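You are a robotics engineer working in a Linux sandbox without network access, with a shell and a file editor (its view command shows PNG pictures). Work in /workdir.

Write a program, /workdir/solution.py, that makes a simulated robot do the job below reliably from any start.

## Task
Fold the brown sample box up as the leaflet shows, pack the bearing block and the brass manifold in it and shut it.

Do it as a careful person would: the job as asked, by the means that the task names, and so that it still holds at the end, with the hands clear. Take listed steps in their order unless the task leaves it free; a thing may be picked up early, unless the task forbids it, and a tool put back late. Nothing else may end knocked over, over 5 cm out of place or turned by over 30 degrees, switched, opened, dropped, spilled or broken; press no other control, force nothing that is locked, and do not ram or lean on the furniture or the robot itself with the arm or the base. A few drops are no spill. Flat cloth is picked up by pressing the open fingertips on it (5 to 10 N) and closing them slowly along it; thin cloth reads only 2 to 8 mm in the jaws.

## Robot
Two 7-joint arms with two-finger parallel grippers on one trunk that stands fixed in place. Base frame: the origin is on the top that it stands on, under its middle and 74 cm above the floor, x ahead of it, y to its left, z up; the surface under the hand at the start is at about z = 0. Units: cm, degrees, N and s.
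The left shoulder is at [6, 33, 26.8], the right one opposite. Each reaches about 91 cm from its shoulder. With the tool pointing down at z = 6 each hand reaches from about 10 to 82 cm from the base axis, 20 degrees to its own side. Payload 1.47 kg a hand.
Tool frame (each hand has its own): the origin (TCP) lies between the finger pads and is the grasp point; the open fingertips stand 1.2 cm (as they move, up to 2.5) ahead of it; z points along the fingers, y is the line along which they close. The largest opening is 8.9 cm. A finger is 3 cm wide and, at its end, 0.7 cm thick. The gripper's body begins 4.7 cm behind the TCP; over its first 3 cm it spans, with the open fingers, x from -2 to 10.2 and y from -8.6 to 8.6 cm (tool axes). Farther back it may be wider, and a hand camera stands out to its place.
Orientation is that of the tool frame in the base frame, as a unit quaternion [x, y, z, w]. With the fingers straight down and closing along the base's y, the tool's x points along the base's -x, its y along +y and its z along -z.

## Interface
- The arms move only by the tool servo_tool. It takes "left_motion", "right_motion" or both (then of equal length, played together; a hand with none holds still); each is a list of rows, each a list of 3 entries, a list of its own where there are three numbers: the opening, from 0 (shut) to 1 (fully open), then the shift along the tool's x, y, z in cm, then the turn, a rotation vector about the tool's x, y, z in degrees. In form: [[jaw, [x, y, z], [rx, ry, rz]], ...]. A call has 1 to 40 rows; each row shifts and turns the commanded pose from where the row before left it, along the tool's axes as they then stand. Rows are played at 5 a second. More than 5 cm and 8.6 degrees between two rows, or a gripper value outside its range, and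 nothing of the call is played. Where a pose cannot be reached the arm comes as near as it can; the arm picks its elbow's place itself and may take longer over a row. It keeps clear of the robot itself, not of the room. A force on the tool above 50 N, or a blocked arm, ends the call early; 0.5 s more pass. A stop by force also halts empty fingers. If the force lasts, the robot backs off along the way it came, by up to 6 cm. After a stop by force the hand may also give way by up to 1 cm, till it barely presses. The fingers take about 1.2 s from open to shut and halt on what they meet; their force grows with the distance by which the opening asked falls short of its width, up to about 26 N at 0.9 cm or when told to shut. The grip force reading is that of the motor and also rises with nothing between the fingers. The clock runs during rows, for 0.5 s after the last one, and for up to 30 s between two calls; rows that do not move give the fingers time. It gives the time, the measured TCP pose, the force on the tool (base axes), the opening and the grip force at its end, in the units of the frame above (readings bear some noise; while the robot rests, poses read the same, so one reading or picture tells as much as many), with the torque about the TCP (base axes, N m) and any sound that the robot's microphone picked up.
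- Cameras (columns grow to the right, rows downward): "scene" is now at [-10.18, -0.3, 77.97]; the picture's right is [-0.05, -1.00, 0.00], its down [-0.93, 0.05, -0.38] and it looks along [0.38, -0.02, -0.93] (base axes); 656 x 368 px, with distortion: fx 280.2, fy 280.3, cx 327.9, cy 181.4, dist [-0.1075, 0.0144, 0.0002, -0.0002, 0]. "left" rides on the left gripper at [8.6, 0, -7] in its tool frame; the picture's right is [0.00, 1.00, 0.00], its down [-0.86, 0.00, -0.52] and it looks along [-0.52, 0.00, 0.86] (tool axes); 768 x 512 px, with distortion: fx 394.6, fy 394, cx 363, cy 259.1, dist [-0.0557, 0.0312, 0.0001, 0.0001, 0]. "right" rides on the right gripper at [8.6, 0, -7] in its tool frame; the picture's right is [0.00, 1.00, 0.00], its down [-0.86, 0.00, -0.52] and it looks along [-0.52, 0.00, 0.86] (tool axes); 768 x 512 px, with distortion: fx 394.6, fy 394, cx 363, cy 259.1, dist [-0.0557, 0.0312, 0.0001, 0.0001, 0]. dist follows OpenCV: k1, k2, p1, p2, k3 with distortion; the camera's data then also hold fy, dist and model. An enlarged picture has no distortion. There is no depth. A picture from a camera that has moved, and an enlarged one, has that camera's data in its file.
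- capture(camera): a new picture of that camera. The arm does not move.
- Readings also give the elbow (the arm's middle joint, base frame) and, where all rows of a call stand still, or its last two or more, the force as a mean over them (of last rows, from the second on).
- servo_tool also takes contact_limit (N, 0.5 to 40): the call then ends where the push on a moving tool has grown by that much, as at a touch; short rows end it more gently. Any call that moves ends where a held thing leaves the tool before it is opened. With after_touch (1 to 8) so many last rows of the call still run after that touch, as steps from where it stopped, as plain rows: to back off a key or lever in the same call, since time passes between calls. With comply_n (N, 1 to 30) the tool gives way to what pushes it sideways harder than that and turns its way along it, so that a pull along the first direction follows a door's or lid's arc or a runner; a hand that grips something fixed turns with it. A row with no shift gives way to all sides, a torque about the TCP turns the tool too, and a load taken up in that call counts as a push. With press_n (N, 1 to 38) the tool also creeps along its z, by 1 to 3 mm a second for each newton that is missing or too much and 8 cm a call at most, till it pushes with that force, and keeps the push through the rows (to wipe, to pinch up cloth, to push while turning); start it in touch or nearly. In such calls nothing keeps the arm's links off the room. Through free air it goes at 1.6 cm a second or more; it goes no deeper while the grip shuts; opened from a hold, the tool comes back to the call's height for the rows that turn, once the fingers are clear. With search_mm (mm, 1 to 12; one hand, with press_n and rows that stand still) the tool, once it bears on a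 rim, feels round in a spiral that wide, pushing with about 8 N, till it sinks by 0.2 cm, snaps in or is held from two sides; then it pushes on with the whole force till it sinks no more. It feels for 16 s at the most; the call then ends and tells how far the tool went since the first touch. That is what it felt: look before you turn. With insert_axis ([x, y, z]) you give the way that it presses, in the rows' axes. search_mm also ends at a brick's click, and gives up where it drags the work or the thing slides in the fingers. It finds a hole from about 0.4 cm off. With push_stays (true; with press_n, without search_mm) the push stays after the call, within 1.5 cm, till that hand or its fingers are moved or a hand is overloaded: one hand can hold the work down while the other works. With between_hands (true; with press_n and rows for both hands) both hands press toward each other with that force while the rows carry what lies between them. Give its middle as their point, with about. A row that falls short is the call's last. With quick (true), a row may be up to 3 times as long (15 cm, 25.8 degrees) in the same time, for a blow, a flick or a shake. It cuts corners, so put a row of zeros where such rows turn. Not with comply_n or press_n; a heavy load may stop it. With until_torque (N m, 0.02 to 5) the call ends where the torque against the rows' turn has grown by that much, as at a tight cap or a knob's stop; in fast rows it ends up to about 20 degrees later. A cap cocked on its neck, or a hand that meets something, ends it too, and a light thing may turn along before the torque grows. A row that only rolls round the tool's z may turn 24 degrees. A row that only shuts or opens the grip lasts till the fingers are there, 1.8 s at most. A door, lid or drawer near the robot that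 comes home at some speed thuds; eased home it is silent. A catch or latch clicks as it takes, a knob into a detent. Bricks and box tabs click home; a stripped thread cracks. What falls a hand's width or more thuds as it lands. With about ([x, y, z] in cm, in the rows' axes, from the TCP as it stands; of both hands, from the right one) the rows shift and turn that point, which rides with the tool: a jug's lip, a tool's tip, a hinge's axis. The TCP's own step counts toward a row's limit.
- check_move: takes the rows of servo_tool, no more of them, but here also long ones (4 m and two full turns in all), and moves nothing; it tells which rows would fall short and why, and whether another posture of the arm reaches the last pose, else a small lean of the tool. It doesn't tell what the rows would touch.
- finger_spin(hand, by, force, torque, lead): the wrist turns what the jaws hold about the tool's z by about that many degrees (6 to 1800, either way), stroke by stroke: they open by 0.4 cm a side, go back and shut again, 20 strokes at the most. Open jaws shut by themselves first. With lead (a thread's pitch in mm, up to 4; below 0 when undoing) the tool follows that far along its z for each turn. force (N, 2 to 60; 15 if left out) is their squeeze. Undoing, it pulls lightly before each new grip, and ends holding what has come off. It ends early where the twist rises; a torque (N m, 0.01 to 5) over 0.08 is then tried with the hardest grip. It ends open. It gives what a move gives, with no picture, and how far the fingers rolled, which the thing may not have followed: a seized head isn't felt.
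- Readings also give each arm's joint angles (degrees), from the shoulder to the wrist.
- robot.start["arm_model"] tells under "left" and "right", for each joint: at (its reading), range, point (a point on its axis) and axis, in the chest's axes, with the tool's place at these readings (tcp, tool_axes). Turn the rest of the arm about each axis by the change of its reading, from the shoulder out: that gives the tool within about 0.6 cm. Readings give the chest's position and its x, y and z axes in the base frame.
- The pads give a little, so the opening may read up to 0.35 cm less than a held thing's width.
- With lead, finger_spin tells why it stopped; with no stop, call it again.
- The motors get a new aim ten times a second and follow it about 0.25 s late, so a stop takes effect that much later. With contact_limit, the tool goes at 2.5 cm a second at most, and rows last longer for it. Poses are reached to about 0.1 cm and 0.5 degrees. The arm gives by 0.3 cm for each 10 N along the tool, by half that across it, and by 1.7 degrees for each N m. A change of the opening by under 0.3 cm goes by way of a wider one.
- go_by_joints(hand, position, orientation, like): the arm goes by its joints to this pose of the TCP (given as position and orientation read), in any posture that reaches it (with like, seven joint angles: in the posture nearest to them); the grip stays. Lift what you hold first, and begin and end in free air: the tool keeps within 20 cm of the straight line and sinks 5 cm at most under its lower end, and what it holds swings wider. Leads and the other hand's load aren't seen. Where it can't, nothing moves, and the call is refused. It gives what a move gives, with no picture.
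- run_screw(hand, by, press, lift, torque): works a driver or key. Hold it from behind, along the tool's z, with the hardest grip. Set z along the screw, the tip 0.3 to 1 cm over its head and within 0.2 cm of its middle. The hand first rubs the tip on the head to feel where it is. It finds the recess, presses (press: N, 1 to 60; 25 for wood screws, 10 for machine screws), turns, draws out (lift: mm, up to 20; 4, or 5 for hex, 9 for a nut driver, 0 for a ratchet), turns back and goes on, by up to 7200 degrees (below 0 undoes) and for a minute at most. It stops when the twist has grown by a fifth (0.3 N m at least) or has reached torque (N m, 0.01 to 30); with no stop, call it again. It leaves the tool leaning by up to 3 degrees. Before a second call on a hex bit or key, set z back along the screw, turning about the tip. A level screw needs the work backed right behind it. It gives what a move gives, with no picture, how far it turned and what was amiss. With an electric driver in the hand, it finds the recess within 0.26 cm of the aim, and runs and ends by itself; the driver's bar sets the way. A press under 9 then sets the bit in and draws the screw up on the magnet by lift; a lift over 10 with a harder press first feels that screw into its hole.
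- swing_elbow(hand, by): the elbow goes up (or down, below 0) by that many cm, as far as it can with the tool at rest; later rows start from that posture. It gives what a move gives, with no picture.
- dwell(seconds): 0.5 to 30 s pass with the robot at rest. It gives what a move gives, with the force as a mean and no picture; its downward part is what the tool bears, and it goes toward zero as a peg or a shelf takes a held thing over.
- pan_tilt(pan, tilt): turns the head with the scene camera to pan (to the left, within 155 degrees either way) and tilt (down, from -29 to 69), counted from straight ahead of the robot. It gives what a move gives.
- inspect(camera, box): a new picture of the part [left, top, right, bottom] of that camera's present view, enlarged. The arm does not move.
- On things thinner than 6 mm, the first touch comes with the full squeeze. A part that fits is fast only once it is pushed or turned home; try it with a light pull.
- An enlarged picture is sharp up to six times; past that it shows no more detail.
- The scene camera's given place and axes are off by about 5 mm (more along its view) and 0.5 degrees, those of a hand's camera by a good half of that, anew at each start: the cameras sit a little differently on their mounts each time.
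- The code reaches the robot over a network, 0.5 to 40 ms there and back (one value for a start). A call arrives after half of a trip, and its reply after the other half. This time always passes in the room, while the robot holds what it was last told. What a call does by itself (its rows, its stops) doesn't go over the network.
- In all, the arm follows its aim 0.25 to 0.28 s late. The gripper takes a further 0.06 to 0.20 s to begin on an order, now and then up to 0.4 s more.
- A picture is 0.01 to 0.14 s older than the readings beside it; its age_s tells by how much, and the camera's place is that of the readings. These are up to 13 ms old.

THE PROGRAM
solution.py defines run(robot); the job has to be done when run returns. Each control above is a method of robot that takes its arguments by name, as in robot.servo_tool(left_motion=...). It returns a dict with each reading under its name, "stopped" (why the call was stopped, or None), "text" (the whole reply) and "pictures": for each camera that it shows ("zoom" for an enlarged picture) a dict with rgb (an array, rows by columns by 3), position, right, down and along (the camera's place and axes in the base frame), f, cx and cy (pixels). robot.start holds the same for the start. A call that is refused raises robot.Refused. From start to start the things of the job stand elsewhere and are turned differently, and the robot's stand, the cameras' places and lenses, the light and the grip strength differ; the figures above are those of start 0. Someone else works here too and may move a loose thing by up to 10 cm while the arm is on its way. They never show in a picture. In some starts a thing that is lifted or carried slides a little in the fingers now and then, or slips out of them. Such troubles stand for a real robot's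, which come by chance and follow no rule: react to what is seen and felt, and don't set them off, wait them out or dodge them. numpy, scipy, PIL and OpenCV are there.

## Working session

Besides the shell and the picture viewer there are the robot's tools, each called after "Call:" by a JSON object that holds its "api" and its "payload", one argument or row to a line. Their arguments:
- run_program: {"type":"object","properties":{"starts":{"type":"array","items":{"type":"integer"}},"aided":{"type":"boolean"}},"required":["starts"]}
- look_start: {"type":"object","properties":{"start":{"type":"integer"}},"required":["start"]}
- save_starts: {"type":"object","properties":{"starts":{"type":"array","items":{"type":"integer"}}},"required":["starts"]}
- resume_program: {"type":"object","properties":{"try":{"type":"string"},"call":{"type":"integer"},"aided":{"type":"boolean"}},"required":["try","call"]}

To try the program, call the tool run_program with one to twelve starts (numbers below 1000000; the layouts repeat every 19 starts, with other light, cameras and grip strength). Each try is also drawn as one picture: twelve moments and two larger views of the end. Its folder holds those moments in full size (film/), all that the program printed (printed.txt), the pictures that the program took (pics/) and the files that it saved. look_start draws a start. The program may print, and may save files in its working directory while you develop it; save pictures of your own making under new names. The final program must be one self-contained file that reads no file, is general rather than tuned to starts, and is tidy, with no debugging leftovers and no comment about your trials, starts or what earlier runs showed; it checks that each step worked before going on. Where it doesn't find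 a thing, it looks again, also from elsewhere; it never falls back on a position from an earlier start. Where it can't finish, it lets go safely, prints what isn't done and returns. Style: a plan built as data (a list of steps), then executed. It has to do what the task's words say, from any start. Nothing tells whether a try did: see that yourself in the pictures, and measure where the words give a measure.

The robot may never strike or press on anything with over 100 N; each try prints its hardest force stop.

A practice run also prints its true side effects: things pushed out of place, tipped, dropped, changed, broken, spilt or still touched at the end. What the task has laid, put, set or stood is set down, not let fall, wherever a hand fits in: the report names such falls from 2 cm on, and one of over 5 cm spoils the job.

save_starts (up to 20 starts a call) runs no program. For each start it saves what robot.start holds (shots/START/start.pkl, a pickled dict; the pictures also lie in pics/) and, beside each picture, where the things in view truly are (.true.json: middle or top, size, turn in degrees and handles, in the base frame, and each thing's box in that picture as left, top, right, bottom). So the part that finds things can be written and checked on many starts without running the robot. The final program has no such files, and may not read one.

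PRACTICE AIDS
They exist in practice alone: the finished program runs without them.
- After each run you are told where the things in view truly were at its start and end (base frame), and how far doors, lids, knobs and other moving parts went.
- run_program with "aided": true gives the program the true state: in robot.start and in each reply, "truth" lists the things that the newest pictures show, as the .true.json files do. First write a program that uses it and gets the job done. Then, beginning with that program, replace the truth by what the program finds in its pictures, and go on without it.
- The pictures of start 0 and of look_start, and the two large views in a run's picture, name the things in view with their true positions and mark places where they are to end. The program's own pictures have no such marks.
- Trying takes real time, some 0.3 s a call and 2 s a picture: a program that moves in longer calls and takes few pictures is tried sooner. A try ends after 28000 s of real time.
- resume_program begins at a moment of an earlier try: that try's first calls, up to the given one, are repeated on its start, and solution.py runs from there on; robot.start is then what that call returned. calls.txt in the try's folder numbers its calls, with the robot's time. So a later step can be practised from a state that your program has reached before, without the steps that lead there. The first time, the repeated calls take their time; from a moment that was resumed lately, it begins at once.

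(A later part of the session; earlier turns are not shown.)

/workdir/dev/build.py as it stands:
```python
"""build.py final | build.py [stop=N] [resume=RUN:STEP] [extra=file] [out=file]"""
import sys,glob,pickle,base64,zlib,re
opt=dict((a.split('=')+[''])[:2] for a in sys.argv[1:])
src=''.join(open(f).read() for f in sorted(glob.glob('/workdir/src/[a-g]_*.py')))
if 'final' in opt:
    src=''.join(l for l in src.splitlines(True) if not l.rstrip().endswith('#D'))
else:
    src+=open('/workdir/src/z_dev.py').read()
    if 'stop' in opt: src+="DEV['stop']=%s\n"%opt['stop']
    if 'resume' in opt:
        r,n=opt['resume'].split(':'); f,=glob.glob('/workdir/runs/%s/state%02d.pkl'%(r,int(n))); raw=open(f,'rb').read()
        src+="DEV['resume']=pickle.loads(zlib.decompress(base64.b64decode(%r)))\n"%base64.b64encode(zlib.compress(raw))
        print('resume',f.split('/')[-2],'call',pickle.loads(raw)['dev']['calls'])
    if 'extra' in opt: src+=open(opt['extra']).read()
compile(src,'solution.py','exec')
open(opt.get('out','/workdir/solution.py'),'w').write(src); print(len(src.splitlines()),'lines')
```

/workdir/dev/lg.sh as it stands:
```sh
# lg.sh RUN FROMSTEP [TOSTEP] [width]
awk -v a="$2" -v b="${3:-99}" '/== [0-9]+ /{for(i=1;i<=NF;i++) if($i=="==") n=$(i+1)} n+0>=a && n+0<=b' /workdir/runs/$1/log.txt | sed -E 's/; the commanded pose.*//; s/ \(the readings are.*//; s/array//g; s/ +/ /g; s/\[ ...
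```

Call:
{"api": "resume_program", "payload": {
  "try": "094_start204",
  "call": 37
}}

```text
start 204: the program ran to its end; ended at 1220 s after 642 calls; force stops 1, the hardest at 50 N; side effects: none; picture: runs/096_start204/film.png
truly, at the start (base frame, cm): brown sample box middle [9.9, -17.8, 0.2], turned 3.0 degrees; brown sample box inside top [9.9, -17.7, 0.3], turned 3.0 degrees; brass manifold middle [26.5, 24.6, 0.9], turned -21.0 degrees; stapler arm middle [39.5, -40.9, 4.1], turned to -0.0 degrees (shut 0.0, open 9.0); stapler middle [39.5, -41.0, 1.6], turned 77.0 degrees; leaflet middle [38.5, -6.1, 13.3], turned -101.0 degrees; brown sample box right front ear middle [21.9, -27.9, 0.2], turned to -0.0 degrees (shut 90.0, open 0.0); brown sample box right side middle [21.3, -17.2, 0.2], turned to -0.0 degrees (shut 90.0, open 0.0); brown sample box right lid wing middle [18.9, 4.4, 0.2], turned to 0.0 degrees (shut 90.0, open 0.0); brown sample box right back ear middle [20.6, -6.4, 0.2], turned to 0.0 degrees (shut 90.0, open 0.0); brown sample box front wall middle [10.5, -28.7, 0.2], turned to -0.0 degrees (shut 90.0, open 0.0); brown sample box wall top middle [10.7, -31.8, 0.2], turned to -0.0 degrees (shut 90.0, open 0.0); brown sample box inner wall middle [10.9, -34.9, 0.2], turned to -0.0 degrees (shut 90.0, open 0.0); brown sample box lid middle [8.7, 3.5, 0.2], turned to 0.0 degrees (shut 90.0, open 0.0); brown sample box lid flap middle [8.1, 13.4, 0.2], turned to 0.0 degrees (shut 90.0, open 0.0)
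truly, at the end (base frame, cm): brown sample box middle [15.8, -9.6, 0.2], turned 1.0 degrees; brown sample box inside top [15.8, -9.4, 0.3], turned 1.0 degrees; stapler arm middle [39.5, -40.9, 4.1], turned to -0.0 degrees (shut 0.0, open 9.0)
truly, parts that move: stapler arm turns from 0 (shut) to 9 (open) degrees: -0 at the start, -0 to -0 on the way, -0 at the end; brown sample box right front ear turns from 90 (shut) to 0 (open) degrees: -0 at the start, -16.6 to 147.7 on the way, 89.6 at the end; brown sample box right side turns from 90 (shut) to 0 (open) degrees: -0 at the start, -0 to 142.2 on the way, 89.9 at the end; brown sample box right lid wing turns from 90 (shut) to 0 (open) degrees: 0 at the start, 0 to 156.9 on the way, 92.3 at the end; brown sample box right back ear turns from 90 (shut) to 0 (open) degrees: 0 at the start, -16.5 to 148.4 on the way, 89.5 at the end; brown sample box front wall turns from 90 (shut) to 0 (open) degrees: -0 at the start, -0.1 to 91.9 on the way, 89.5 at the end; brown sample box wall top turns from 90 (shut) to 0 (open) degrees: -0 at the start, -0 to 97.9 on the way, 82.8 at the end; brown sample box inner wall turns from 90 (shut) to 0 (open) degrees: -0 at the start, -0 to 108.7 on the way, 96.4 at the end
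```

```bash
cd /workdir; cp /tmp/final_094.py solution.py; uptime; sh dev/lg.sh 096_start204 0 2 130 | grep -v "elbow\|true up\|by joints" | head -40; sh dev/lg.sh 096_start204 23 26 130 | grep -v "elbow\|true up\|by joints"; grep "==\|TROUBLE" runs/096_start204/log.txt | cut -c1-100
```

```text
 06:04:54 up 17:44,  0 users,  load average: 0.06, 0.03, 0.06
 0 == 0 look over the table call 0 real 76
 82 <5> leaflet (38.6 -5.6 -11.0) 
 82 <5> rail (65.9 -20.4 -0.2) 
 82 <5> box (10.2 -17.2 3.3) 
 82 <5> stapler (39.7 -40.6 77.3) 
 82 <5> bearing block (58.4 -9.8 88.1) 
 82 <5> manifold (26.7 24.9 -21.7) 
 82 == 1 move the leaflet away call 12 real 98
 82 leaflet to [55.55 -5.63 -0.25] 45.967787009860466
 82 slide left [-2. 20. 13.14] [-0.17 -0.94 -0.3] [-0.47 0.34 -0.81] [41.67 10.14 -11.05]
 109 <6> leaflet (38.6 -5.6 -10.9) sh 1.00
 118 >> stopped in row 2 (left hand): F changed by as much as was asked
 122 <7> leaflet (41.7 9.9 -10.8) sh 0.99
 129 TROUBLE the leaflet kept the hands from the bearing block
 129 l tip [23.67 57.98 43.39] err [-0. 0.03 -0.07] F [0 -1 -1] w 0.0 [-37 -61 -1 133 18 83 -36]
 129 r tip [29.11 -42.41 37.47] err [0. 0. -0.01] F [1 0 1] w 0.0 [-24 -30 -17 126 13 59 -45]
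 133 <10> bearing block (59.1 -8.6 91.7) 
 133 leaflet to [55.55 -5.63 -0.25] 45.967787009860466
 133 draw bearing block right [57. -10.73 91.7] [0. 0.34 -0.94] [1. -0. -0.]
 153 >> stopped in row 16 (right hand): F changed by as much as was asked
 155 bear r tip [59.15 -8.55 1.82] err [0.02 -0.02 0.2] F [-1 -1 4] w 0.0 [-8 36 30 109 4 33 13]
 156 bear r tip [59.2 -8.53 1.82] err [0.13 0.03 0.34] F [-2 -1 5] w 0.0 [-8 36 30 109 4 33 13]
 157 bear r tip [59.2 -8.52 1.81] err [0.2 0.07 0.43] F [1 1 6] w 0.0 [-8 36 30 109 4 32 13]
 159 bear r tip [59.2 -8.52 1.81] err [0.18 0.05 0.53] F [-1 0 7] w 0.0 [-8 36 30 109 4 32 13]
 159 on part r tip [59.2 -8.52 1.81] err [0.18 0.05 0.53] F [-1 0 7] w 0.0 [-8 36 30 109 4 32 13]
 161 drawn r tip [56.84 -10.87 1.81] err [0.22 0.09 0.53] F [0 1 8] w 0.0 [-13 32 32 116 6 30 9]
 162 <11> bearing block (55.5 -12.2 88.0) sh 1.00
 172 <12> bearing block (56.1 -12.2 88.3) sh 1.00
 172 carry bearing block 0 right [54. -34. 91.7] z [-0.01 0.26 -0.97] 46,2,11 45,-5,6 44,-12,6 43,-19,6
 183 >> stopped in row 9 (right hand): F changed by as much as was asked
 183 set r tip [53.97 -33.35 0.48] err [0. 0. 0.] F [0 -1 -2] w 4.42 [-29 24 23 124 9 36 74]
 186 <13> bearing block (54.2 -33.9 91.2) sh 1.00
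 186 slide left [-2. 20. 13.14] [-0.17 -0.94 -0.3] [-0.47 0.34 -0.81] [55.55 -5.63 -0.25]
 200 <14> leaflet (41.7 9.9 -10.8) sh 0.99
 209 >> stopped in row 2 (left hand): F changed by as much as was asked
 212 <15> leaflet (54.8 -4.3 -0.5) sh 1.00
 219 == 2 clear the work area call 84 real 292
 223 <16> manifold (26.6 24.6 -21.8) sh 1.00
 223 carry manifold 0 left [30. 40. -21.73] z [-0.24 0.1 -0.97] 19,41,7 21,48,7 23,56,7
 233 >> stopped in row 9 (left hand): F changed by as much as was asked
 1155 == 23 push the box aside call 611 real 1880
 1155 push right [26.22 -9.93 0.4] [-0.01 0.98 -0.21] [0. -0.21 -0.98]
 1176 <125> box (26.2 -9.1 0.4) b=88 l=92 sh 1.00
 1176 push right [16. -10. 0.4] [-1. -0.01 0.] [0. 0. -1.]
 1188 <127> box (15.8 -9.1 0.3) sh 0.97
 1188 == 24 put back what was moved call 626 real 1930
 1188 slide left [-2. 20. 13.14] [-0.17 -0.94 -0.3] [-0.47 0.34 -0.81] [38.6 -5.56 -11.05]
 1201 <128> leaflet (54.8 -4.3 -0.5) sh 1.00
 1212 <129> leaflet (38.9 -5.5 -10.3) sh 1.00
 1217 == 25 take the hands away call 640 real 1968
 1220 PRINT The box is folded, packed and shut.
 1220 END call 642 real 1971
    0 == 0 look over the table  call 0  real 76
   82 == 1 move the leaflet away  call 12  real 98
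  129 TROUBLE the leaflet kept the hands from the bearing block
  219 == 2 clear the work area  call 84  real 292
  235 == 3 lay the blank out  call 95  real 319
  300 == 4 fold up the near side wall  call 149  real 454
  326 TROUBLE stopped in row 6 (right hand): the force on the tool passed its limit at 50 N (the rea
  443 == 5 fold up the far side wall  call 246  real 677
  483 == 6 fold in the far back ear  call 265  real 746
  502 == 7 fold in the far front ear  call 271  real 782
  541 == 8 straighten the far side wall  call 291  real 846
  551 == 9 fold in the near front ear  call 298  real 864
  576 == 10 fold in the near back ear  call 306  real 911
  621 == 11 straighten the near side wall  call 329  real 990
  632 == 12 fold up the front wall  call 336  real 1011
  692 == 13 roll the inner wall over the ears  call 366  real 1122
  728 == 14 click the tabs home  call 376  real 1187
  774 == 15 fold the back wall  call 403  real 1261
  859 == 16 fold the far wing  call 455  real 1396
  913 == 17 fold the near wing  call 486  real 1484
  949 == 18 fold the flap  call 504  real 1542
  983 == 19 set the box on its bottom  call 520  real 1592
 1022 == 20 pack the bearing block  call 540  real 1640
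 1055 == 21 pack the manifold  call 554  real 1692
 1088 == 22 shut the box  call 571  real 1748
 1155 == 23 push the box aside  call 611  real 1880
 1188 == 24 put back what was moved  call 626  real 1930
 1217 == 25 take the hands away  call 640  real 1968
```

View /workdir/runs/096_start204/film.png

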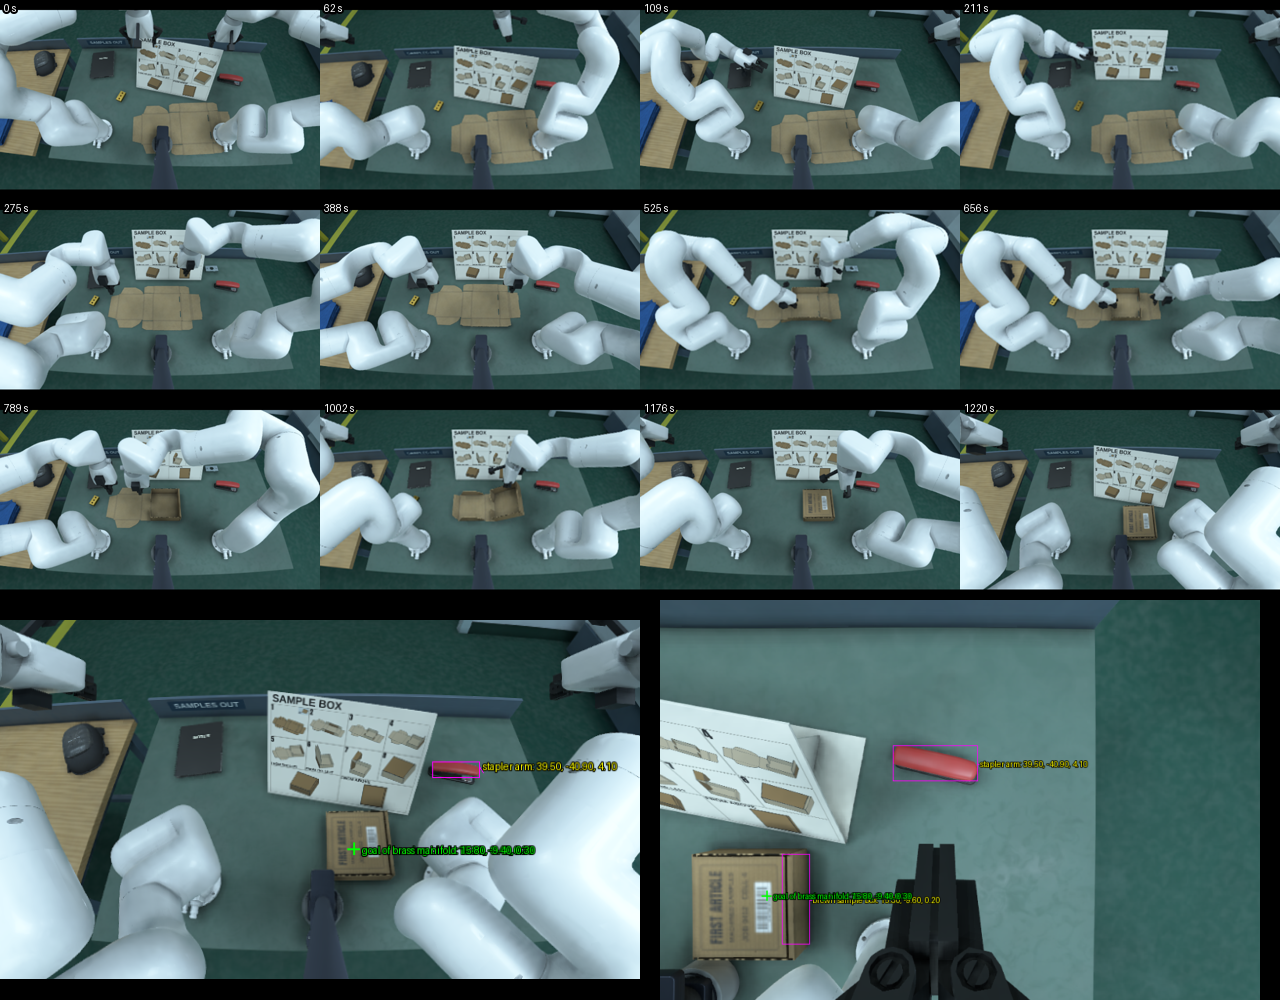

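```bash
cd /workdir; sh dev/lg.sh 096_start204 4 4 140 | grep -v "elbow\|true up\|by joints" | head -60; sed -n 1,175p src/f_fold.py
```

```text
 300 == 4 fold up the near side wall call 149 real 454
 306 <43> box (27.6 -2.5 0.3) nw=2 sh 1.00
 306 <43> box (27.6 -2.5 0.3) sh 1.00
 314 bear r tip [27.61 -7.51 0.31] err [-0.05 0.04 0.11] F [-2 -2 11] w 0.01 [58 -2 -6 162 65 12 -11]
 316 bear r tip [27.61 -7.51 0.29] err [0.04 0.13 0.39] F [-2 -3 16] w 0.01 [58 -2 -6 162 66 12 -12]
 317 bear r tip [27.61 -7.51 0.28] err [0.12 0.23 0.67] F [-3 -3 25] w 0.01 [58 -1 -6 162 68 12 -14]
 319 bear r tip [27.61 -7.51 0.28] err [0.23 0.35 0.77] F [-1 0 25] w 0.01 [58 -1 -6 162 69 12 -15]
 320 bear r tip [27.61 -7.51 0.28] err [0.29 0.37 0.88] F [1 0 24] w 0.01 [58 -1 -5 162 69 12 -15]
 322 bear r tip [27.61 -7.51 0.27] err [0.25 0.38 1.] F [-2 -1 28] w 0.01 [58 -1 -6 162 69 12 -15]
 322 holds r tip [-0.03 -4.98 0.27] err [0.26 0.38 1.] F [-2 -1 28] w 0.01 [58 -1 -6 162 69 12 -15]
 322 <44> box (27.6 -2.4 0.4) sh 1.00
 322 <44> box (27.6 -2.4 0.4) sh 1.00
 326 >> stopped in row 6 (right hand): F passed its limit at 50 N
 326 TROUBLE stopped in row 6 (right hand): F passed its limit at 50 N
 326 l tip [-12.04 -0.49 0.18] err [0. 0. 0.] F [-12 2 3] w 4.01 [-31 -18 114 149 26 26 150]
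 326 r tip [0.03 -5.19 0.36] err [0. 0. 0.] F [-1 -3 29] w 0.01 [58 -2 -6 162 68 12 -15]
 344 <46> box (27.9 -2.5 -0.2) sh 1.00
 344 <46> box (27.9 -2.5 -0.2) sh 1.00
 352 bear r tip [27.94 -7.53 0.37] err [0.06 -0.03 0.17] F [-1 -1 6] w 0.01 [56 -1 -4 162 64 12 -10]
 354 bear r tip [27.94 -7.52 0.32] err [0.11 0.03 0.42] F [-2 -4 13] w 0.01 [56 -1 -4 162 66 12 -11]
 355 bear r tip [27.95 -7.52 0.3] err [0.18 0.17 0.69] F [-5 -5 23] w 0.01 [56 -1 -4 162 67 12 -12]
 357 bear r tip [27.95 -7.52 0.3] err [0.36 0.33 0.84] F [-2 -1 25] w 0.01 [56 -1 -4 162 69 12 -15]
 358 bear r tip [27.95 -7.52 0.29] err [0.44 0.36 0.94] F [0 -1 27] w 0.01 [56 -1 -4 162 70 12 -15]
 358 holds r tip [0.08 -5.01 0.29] err [0.44 0.36 0.94] F [0 -1 27] w 0.01 [56 -1 -4 162 70 12 -15]
 358 <47> box (27.9 -2.3 -0.1) sh 1.00
 358 <47> box (27.9 -2.3 -0.1) sh 1.00
 363 touch 0.04 l tip [3.45 0.03 0.17] err [0.61 0.03 -0.] F [12 -2 4] w 4.23 [-38 -14 119 150 17 24 156]
 368 lifted l tip [1.77 -0.09 3.84] err [0.63 -0.07 -0.14] F [13 -5 6] w 4.23 [-14 -12 91 149 14 31 154]
 375 <48> box (28.1 -2.3 -0.7) nw=17 sh 1.00
 375 <48> box (28.1 -2.3 -0.7) sh 1.00
 381 <50> box (28.0 -2.5 -0.8) sh 1.00
 381 <50> box (28.0 -2.5 -0.8) sh 1.00
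 381 drag [('left', (0, 27, 0), ([0., 0., -1.])), ('right', (0, -12.3, 0), ([0., 0., -1.]))] [27. -2.5 -0.]
 388 <53> box (28.1 -2.5 -0.8) sh 0.98
 392 pressed l tip [28.54 24.6 0.27] err [0.11 0.06 0.32] F [-2 2 7] w 0.0 [58 -22 -50 173 -39 27 45]
 392 pressed r tip [27.94 -14.73 0.27] err [0.06 0.02 0.32] F [-3 -2 10] w 0.01 [24 -8 17 166 6 21 36]
 394 dragged l tip [26.8 24.49 0.27] err [0.34 0.01 0.32] F [4 1 7] w 0.0 [54 -25 -46 176 -42 28 49]
 394 dragged r tip [26.92 -14.68 0.27] err [0.26 0.13 0.32] F [2 -2 6] w 0.01 [26 -9 18 168 8 21 35]
 395 <56> box (26.9 -2.5 0.1) sh 0.98
 402 <58> box (26.9 -2.6 0.1) sh 1.00
 402 <58> box (26.9 -2.6 0.1) sh 1.00
 410 bear r tip [26.94 -7.55 0.36] err [0.07 0.07 0.16] F [-1 -1 6] w 0.01 [60 -2 -6 163 65 11 -10]
 412 bear r tip [26.94 -7.54 0.31] err [0.13 0.12 0.41] F [-2 -2 13] w 0.01 [60 -2 -6 163 67 11 -11]
 413 bear r tip [26.95 -7.52 0.3] err [0.21 0.21 0.69] F [-2 -3 22] w 0.01 [60 -2 -6 163 68 11 -13]
 414 bear r tip [26.95 -7.52 0.29] err [0.3 0.32 0.84] F [-2 -2 24] w 0.01 [60 -2 -6 163 69 11 -14]
 416 bear r tip [26.95 -7.53 0.29] err [0.35 0.4 0.97] F [0 -1 26] w 0.01 [60 -2 -6 163 70 11 -14]
 417 bear r tip [26.95 -7.53 0.28] err [0.37 0.44 1.05] F [-1 -2 30] w 0.01 [60 -2 -6 163 70 11 -15]
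 417 holds r tip [0.09 -4.92 0.28] err [0.37 0.44 1.05] F [-1 -2 30] w 0.01 [60 -2 -6 163 70 11 -15]
 417 <59> box (26.9 -2.4 0.2) sh 1.00
 417 <59> box (26.9 -2.4 0.2) sh 1.00
 427 bent 144.4 l tip [-4.84 0.06 2.75] err [0.25 0.06 0.3] F [9 -4 14] w 4.16 [-18 -38 98 150 46 29 131]
 443 <60> box (27.1 -2.4 0.3) nw=86 sh 0.95
 443 <60> box (27.1 -2.4 0.3) sh 0.95
# ---------------------------------------------------------------- folding

# Where the box lies for a step, the room it needs before the leaflet, and how far it may be off in place and turn.
Station = namedtuple('Station', 'x y room slack')
NEAR_SIDE, FAR_SIDE, FRONT = (Station(27, -2.5, room, (1, 3.5)) for room in (14.5, 17.2, 13.1))
LID = Station(26, -16, 15.9, (2, 8))

Hold = namedtuple('Hold', 'side y lean')        # which hand holds the box down, where, and leaning how far to the lid
RIGHT_HOLD, LEFT_HOLD, LID_HOLD = Hold(-1, -5, -18), Hold(1, 5.5, 28), Hold(-1, 19, -15)
HOLDING_FORCE = 30

# Card springs back, so each panel is bent past its angle and kept there for some seconds.
Crease = namedtuple('Crease', 'station hold hinge out length camera aside lap bend seconds rest least')
CREASES = {
    'near wall': Crease(NEAR_SIDE, RIGHT_HOLD, (-8.65, -0.5), 180, 5.25, -90, -2, 1.6, 144.5, 6, 86, 78),
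    'far wall': Crease(FAR_SIDE, RIGHT_HOLD, (8.65, -0.5), 0, 5.25, 90, 2, 1.6, 144.5, 6, 86, 78),
    'far wing': Crease(LID, LID_HOLD, (8.2, 23.5), 0, 4.45, 90, 0, 1.3, 153, 6, 92, 86),
    'near wing': Crease(LID, LID_HOLD, (-8.2, 23.5), 180, 4.45, -90, 0, 1.3, 153, 6, 92, 86),
    'flap': Crease(LID, LID_HOLD, (0, 28.9), 90, 4.5, -90, 0, 1.3, 95, 1, 52, 38)}
WALL = 5.55                                     # from the hinge at a front or back wall's foot to that at its top


def forward(angle):
    """In the box's plane of y and z, the direction of a front panel that is raised by this angle."""
    return np.array([-cosd(angle), sind(angle)])


def backward(angle):
    return np.array([cosd(angle), sind(angle)])


def on_lid(back, lid, along):
    """The y and z of a point on the outside of the lid."""
    slope = back + lid
    return (8.15, CARD / 2) + WALL * backward(back) + along * backward(slope) + CARD / 2 * backward(slope - 90)


class Folder:
    """Folds and shuts the box. Mostly one hand holds it down while the other works, and looks from its own end."""

    def __init__(self, rig, table, mover):
        self.rig, self.table, self.mover, self.box = rig, table, mover, table.box
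        self.hold = None
        self.unsure = ()
        self.locked = False

    def hand(self, side):
        return self.rig.left if side > 0 else self.rig.right

    def angle(self, hinge):
        return self.box.angles.get(hinge, 0)

    def look(self, expected=()):
        """Has the free hands wait beside the box and look at it. The hinges being worked on may be at any angle."""
        box = self.box
        box.angles.update(expected)
        hands = [hand for hand in self.rig.hands if not self.hold or self.hold.side != hand.side]
        for hand in sorted(hands, key=lambda hand: -hand.side * hand.aim.p[1]):
            y, lean = (22 * hand.side, 25) if self.angle('lid') > 60 else (4 + 26 * hand.side, 0)
            hand.travel(box.place.tool((0, y, 25), down(90 * hand.side, lean, 90 * hand.side), opening=0), 22)
        springy = ('bottom', 'back') if self.locked else ('far wall', 'near wall', 'front')
        self.table.see_box(self.table.views(*(hand.name for hand in hands)), springy, self.unsure, bool(self.hold))

    def get_ready(self, station, hold, *hinges):
        """Has the box lie at the station and be held as told, for work on these hinges. Returns the working hand."""
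        box, self.unsure = self.box, hinges

        def misplaced():
            return station and not box.place.near(self.table.place_of(station), *station.slack)

        if hold != self.hold or misplaced():
            self.release()
        if not self.hold:
            self.look()
            if misplaced():
                self.mover.drag_box(self.table.place_of(station))
                self.look()
        if hold:
            self.hold_down(hold)
        return self.hand(-hold.side) if hold else None

    def hold_down(self, hold):
        hand, spot = self.hand(hold.side), np.array([0, hold.y, CARD + FINGER_END * abs(sind(hold.lean))])
        if self.hold:
            hand.bear_down(HOLDING_FORCE)
            return
        hinge, lid_up = np.array([0, 8.15, CARD / 2]), max(0, self.angle('back'))
        arc = [self.box.place.tool(hinge + turn(X, angle) @ (spot - hinge), down(0, hold.lean, 90), opening=0)
               for angle in np.linspace(lid_up, 0, 1 + int(lid_up / 3))]
        hand.move(raised(backed(arc[0], 10), 22))
        if hand is self.rig.right:
            hand.centre_elbow()
        hand.move(backed(arc[0], 6), backed(arc[0], 2), backed(arc[0], 0.7), *arc, rest=3)
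        self.hold = hold
        self.box.angles.update(bottom=self.angle('bottom') + lid_up, back=0)
        hand.bear_down(HOLDING_FORCE)
        show(hand, 'holds', self.box.place)  #D
        self.look()
        if np.linalg.norm(self.box.place.local(hand.at(TIP)) - spot) > 1.2:
            raise Trouble('the box is not held where it should be')

    def release(self):
        if self.hold:
            hand, self.hold = self.hand(self.hold.side), None
            hand.move(backed(hand.pose, 0.4), step=0.5)
            hand.move(backed(hand.aim, 10))

    def lift_edge(self, hand, hinge, length, camera, angle):
        """Presses a finger's pad on a flat panel's edge and takes that up by friction, so that it stays off the table."""
        R = down(camera, 6)

        def pad_at(out, z):
            return hinge.tool((out, 0, z), R, pad_end(R, X, 4), 4)

        def push():
            return hand.force @ hinge.axes[:, 0]

        hand.move(pad_at(length + 0.8, 12), pad_at(length + 0.8, 3))
        low = 0.04
        for newtons in (13, 14, 15, 16, 16, 16):
            hand.move(pad_at(length + 0.8, 0.6), *(pad_at(length + gap, low) for gap in (0.7, 0.1, -0.45)), rest=3)
            show(hand, 'touch %.2f' % low, hinge)  #D
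            height = hand.at(pad_end(R, X, 4))[2]
            if height > 0.17 and low > -0.15:
                low = max(-0.2, low - height + 0.08)
                continue
            pressed = length - 0.45 - min(0.8, 0.062 * (newtons - push()))
            hand.move(pad_at(pressed, low), rest=2)
            hand.move(*(pad_at(pressed - (length - 0.7) * (1 - cosd(a)), low + (length - 0.28) * sind(a))
                        for a in between(0, angle, 11)), rest=3)
            show(hand, 'lifted', hinge)  #D
            held = push() > 2
            hand.move(pad_at(length + 0.9, (length - 0.28) * sind(angle)))
            if held:
                hand.move(pad_at(length + 0.9, 12))
                return
        raise Trouble('the edge did not come up')

    def bend(self, hand, hinge, crease, start):
        """Pushes a raised panel over with the pad of the outer finger, and lets it come back slowly."""
        length, radius = crease.length, crease.length - crease.lap

        def pad_at(out, z, lean=6):
            R = down(crease.camera, lean)
            return hinge.tool((out, 0, z), R, pad_end(R, X, 4), 4)

        def by_edge(a, gap=0.0):
            return pad_at(length * cosd(a) + gap, CARD / 2 + length * sind(a) - crease.lap)

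        def by_face(a):
            out, z = radius * backward(a) + CARD / 2 * backward(a - 90)
            return pad_at(out, z + CARD / 2, 6 + max(0, a - 130) / 2)

        def reached():
            out, _, z = hinge.local(hand.at(pad_end(down(crease.camera), X, 4)))
            return azimuth((out, z - CARD / 2))

        start = np.clip(start - 12, 22, 80)
        hand.move(raised(by_edge(start, 1.2), 14), by_edge(start, 1.2))
        aim = crease.bend + 2
        hand.move(*map(by_edge, np.arange(start, 90, 6)), *map(by_face, np.linspace(90, aim, 9)), rest=3)
        for _ in range(4):
            if reached() > crease.bend - 1.5:
                break
            aim += min(8, 1.3 * (crease.bend - 0.5 - reached()))
            hand.move(by_face(aim), rest=3)
        show(hand, 'bent %.1f' % reached(), hinge)  #D
        self.rig.call('dwell', seconds=crease.seconds)
        hand.move(*map(by_face, between(aim, crease.rest - 17, 8)), rest=1)
        hand.move(raised(hand.aim, 12))

    def fold(self, name):
        """Folds up a side wall, a wing of the lid or its flap."""
        crease = CREASES[name]
        hand = self.get_ready(crease.station, crease.hold, name)
```

```bash
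cd /workdir; python dev/build.py final; python dev/lint.py; diff /tmp/final_094.py solution.py; cp solution.py /tmp/final_097.py; rm -rf /tmp/src_097; cp -r src /tmp/src_097
```

```text
1886 lines
once: ['run']
undefined: {'refusal', 'trouble'}
longest [134, 134, 134, 134, 136, 136, 136, 137, 137, 139, 139, 139]
['        logs, light = np.log(rgb + 4), rgb[..., 1]']
253c253
<     def swept(self, to):
---
>     def swept(self, to, start=None):
255c255
<         return np.vstack([part for share in (0, 0.33, 0.67, 1) for part in self.corners(self.place.toward(to, share))])
---
>         return np.vstack([part for share in (0, 0.33, 0.67, 1) for part in self.corners((start or self.place).toward(to, share))])
293a294
> LEAFLET_PROP = [(x, y, z) for y in (-13, 13) for x, z in ((-9.5, 0), (9.7, 0), (5, 25))]
855a857,863
>     def parts(self, thing, place):
>         """The corners of the convex parts that the thing fills at a place."""
>         corners = thing.corners(place)
>         if thing is self.leaflet:
>             return [*corners, place.world(LEAFLET_PROP)]
>         return [np.vstack([corners[0], corners[0] * (1, 1, 0)])] if len(corners) == 1 else corners
> 
858,865c866,867
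<         parts = list(also)
<         for thing in self.things + self.stand:
<             if thing not in but and thing.place:
<                 corners = thing.corners()
<                 parts += [np.vstack([corners[0], corners[0] * (1, 1, 0)])] if len(corners) == 1 else corners
<         if self.leaflet not in but:
<             parts.append(self.leaflet.place.world([(x, y, z) for y in (-13, 13) for x, z in ((-9.5, 0), (9.7, 0), (5, 25))]))
<         sides = [ConvexHull(part).equations for part in parts]
---
>         others = [thing for thing in self.things + self.stand if thing not in but and thing.place]
>         sides = [ConvexHull(part).equations for parts in (also, *(self.parts(thing, thing.place) for thing in others)) for part in parts]
867a870,875
>     def free_to_slide(self, thing, goal, height=0.2):
>         """Whether the thing's way to the goal leads over bare table and clear of all that reaches this height."""
>         solids, parts = self.solids(thing), np.linspace(0, 1, round(thing.place.distance(goal)) + 1)
>         now, *later = (gaps(thing.rim(thing.place.toward(goal, part))[:, 0] + height * Z, solids).min() for part in parts)
>         return min(later) > np.clip(now - 0.1, 0, 0.3) and self.unseen(thing.swept(goal)) < 4
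> 
991,993d998
<         def room(place):
<             return gaps(thing.rim(place)[:, 0] + (0.2 + 3 * floor) * Z, solids).min()
< 
1000,1002c1005
<             least = min(room(thing.place.toward(goal, part)) for part in between(0, 1, int(distance)))
<             free = least > np.clip(room(thing.place) - 0.1, 0, 0.3) and table.unseen(thing.swept(goal)) < 4
<             if free and good_grasps(goal) >= good_grasps(thing.place) + more:
---
>             if table.free_to_slide(thing, goal, 0.2 + 3 * floor) and good_grasps(goal) >= good_grasps(thing.place) + more:
1007a1011,1022
>     def sidesteps(self, thing):
>         """Places for the leaflet that are farther from a part beside it and leave a free way home; the farthest first."""
>         table, leaflet = self.table, self.table.leaflet
>         apart, unseen = leaflet.place.distance(thing.place), table.unseen(leaflet.swept(leaflet.home))
>         shifts = product((4, 8, 12, 16), range(0, 360, 45)) if apart < 36 else ()
>         places = [leaflet.place.moved(*(distance * heading(direction))[:2]) for distance, direction in shifts]
>         for place in sorted(places, key=thing.place.distance, reverse=True):
>             way_home = leaflet.swept(leaflet.home, place)
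>             blocked = footprint([way_home], table.stapler.rim()[:, 0], 0.3).any() or table.unseen(way_home) > unseen + 4
>             if thing.place.distance(place) > apart + 1 and not blocked and table.free_to_slide(leaflet, place):
>                 yield max(room for room, _ in self.slides(place)), place
> 
1009,1010c1024,1029
<         """Draws a part a little way, with the fingertips pressed on its top."""
<         hand, start, end, goal = first_clear(self.draws(thing), f'get at the {thing.name}', 0.5)
---
>         """Draws a part a little way, with the fingertips pressed on its top; where it can't, the leaflet gives way for the next try."""
>         try:
>             hand, start, end, goal = first_clear(self.draws(thing), f'get at the {thing.name}', 0.5)
>         except NoWay:
>             self.slide_leaflet(first_clear(self.sidesteps(thing), f'get at the {thing.name}', 0.5))
>             raise Trouble(f'the leaflet kept the hands from the {thing.name}') from None
1722,1723c1741
<             self.park([leaflet.swept(target)], self.areas_for_box(), leaflet.corners(target))
<             self.note_moved(leaflet)
---
>             self.park([leaflet.swept(target)], [*self.areas_for_box(), leaflet.swept(leaflet.home, target)], leaflet.corners(target))
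1726a1745
>         self.note_moved(leaflet)
```

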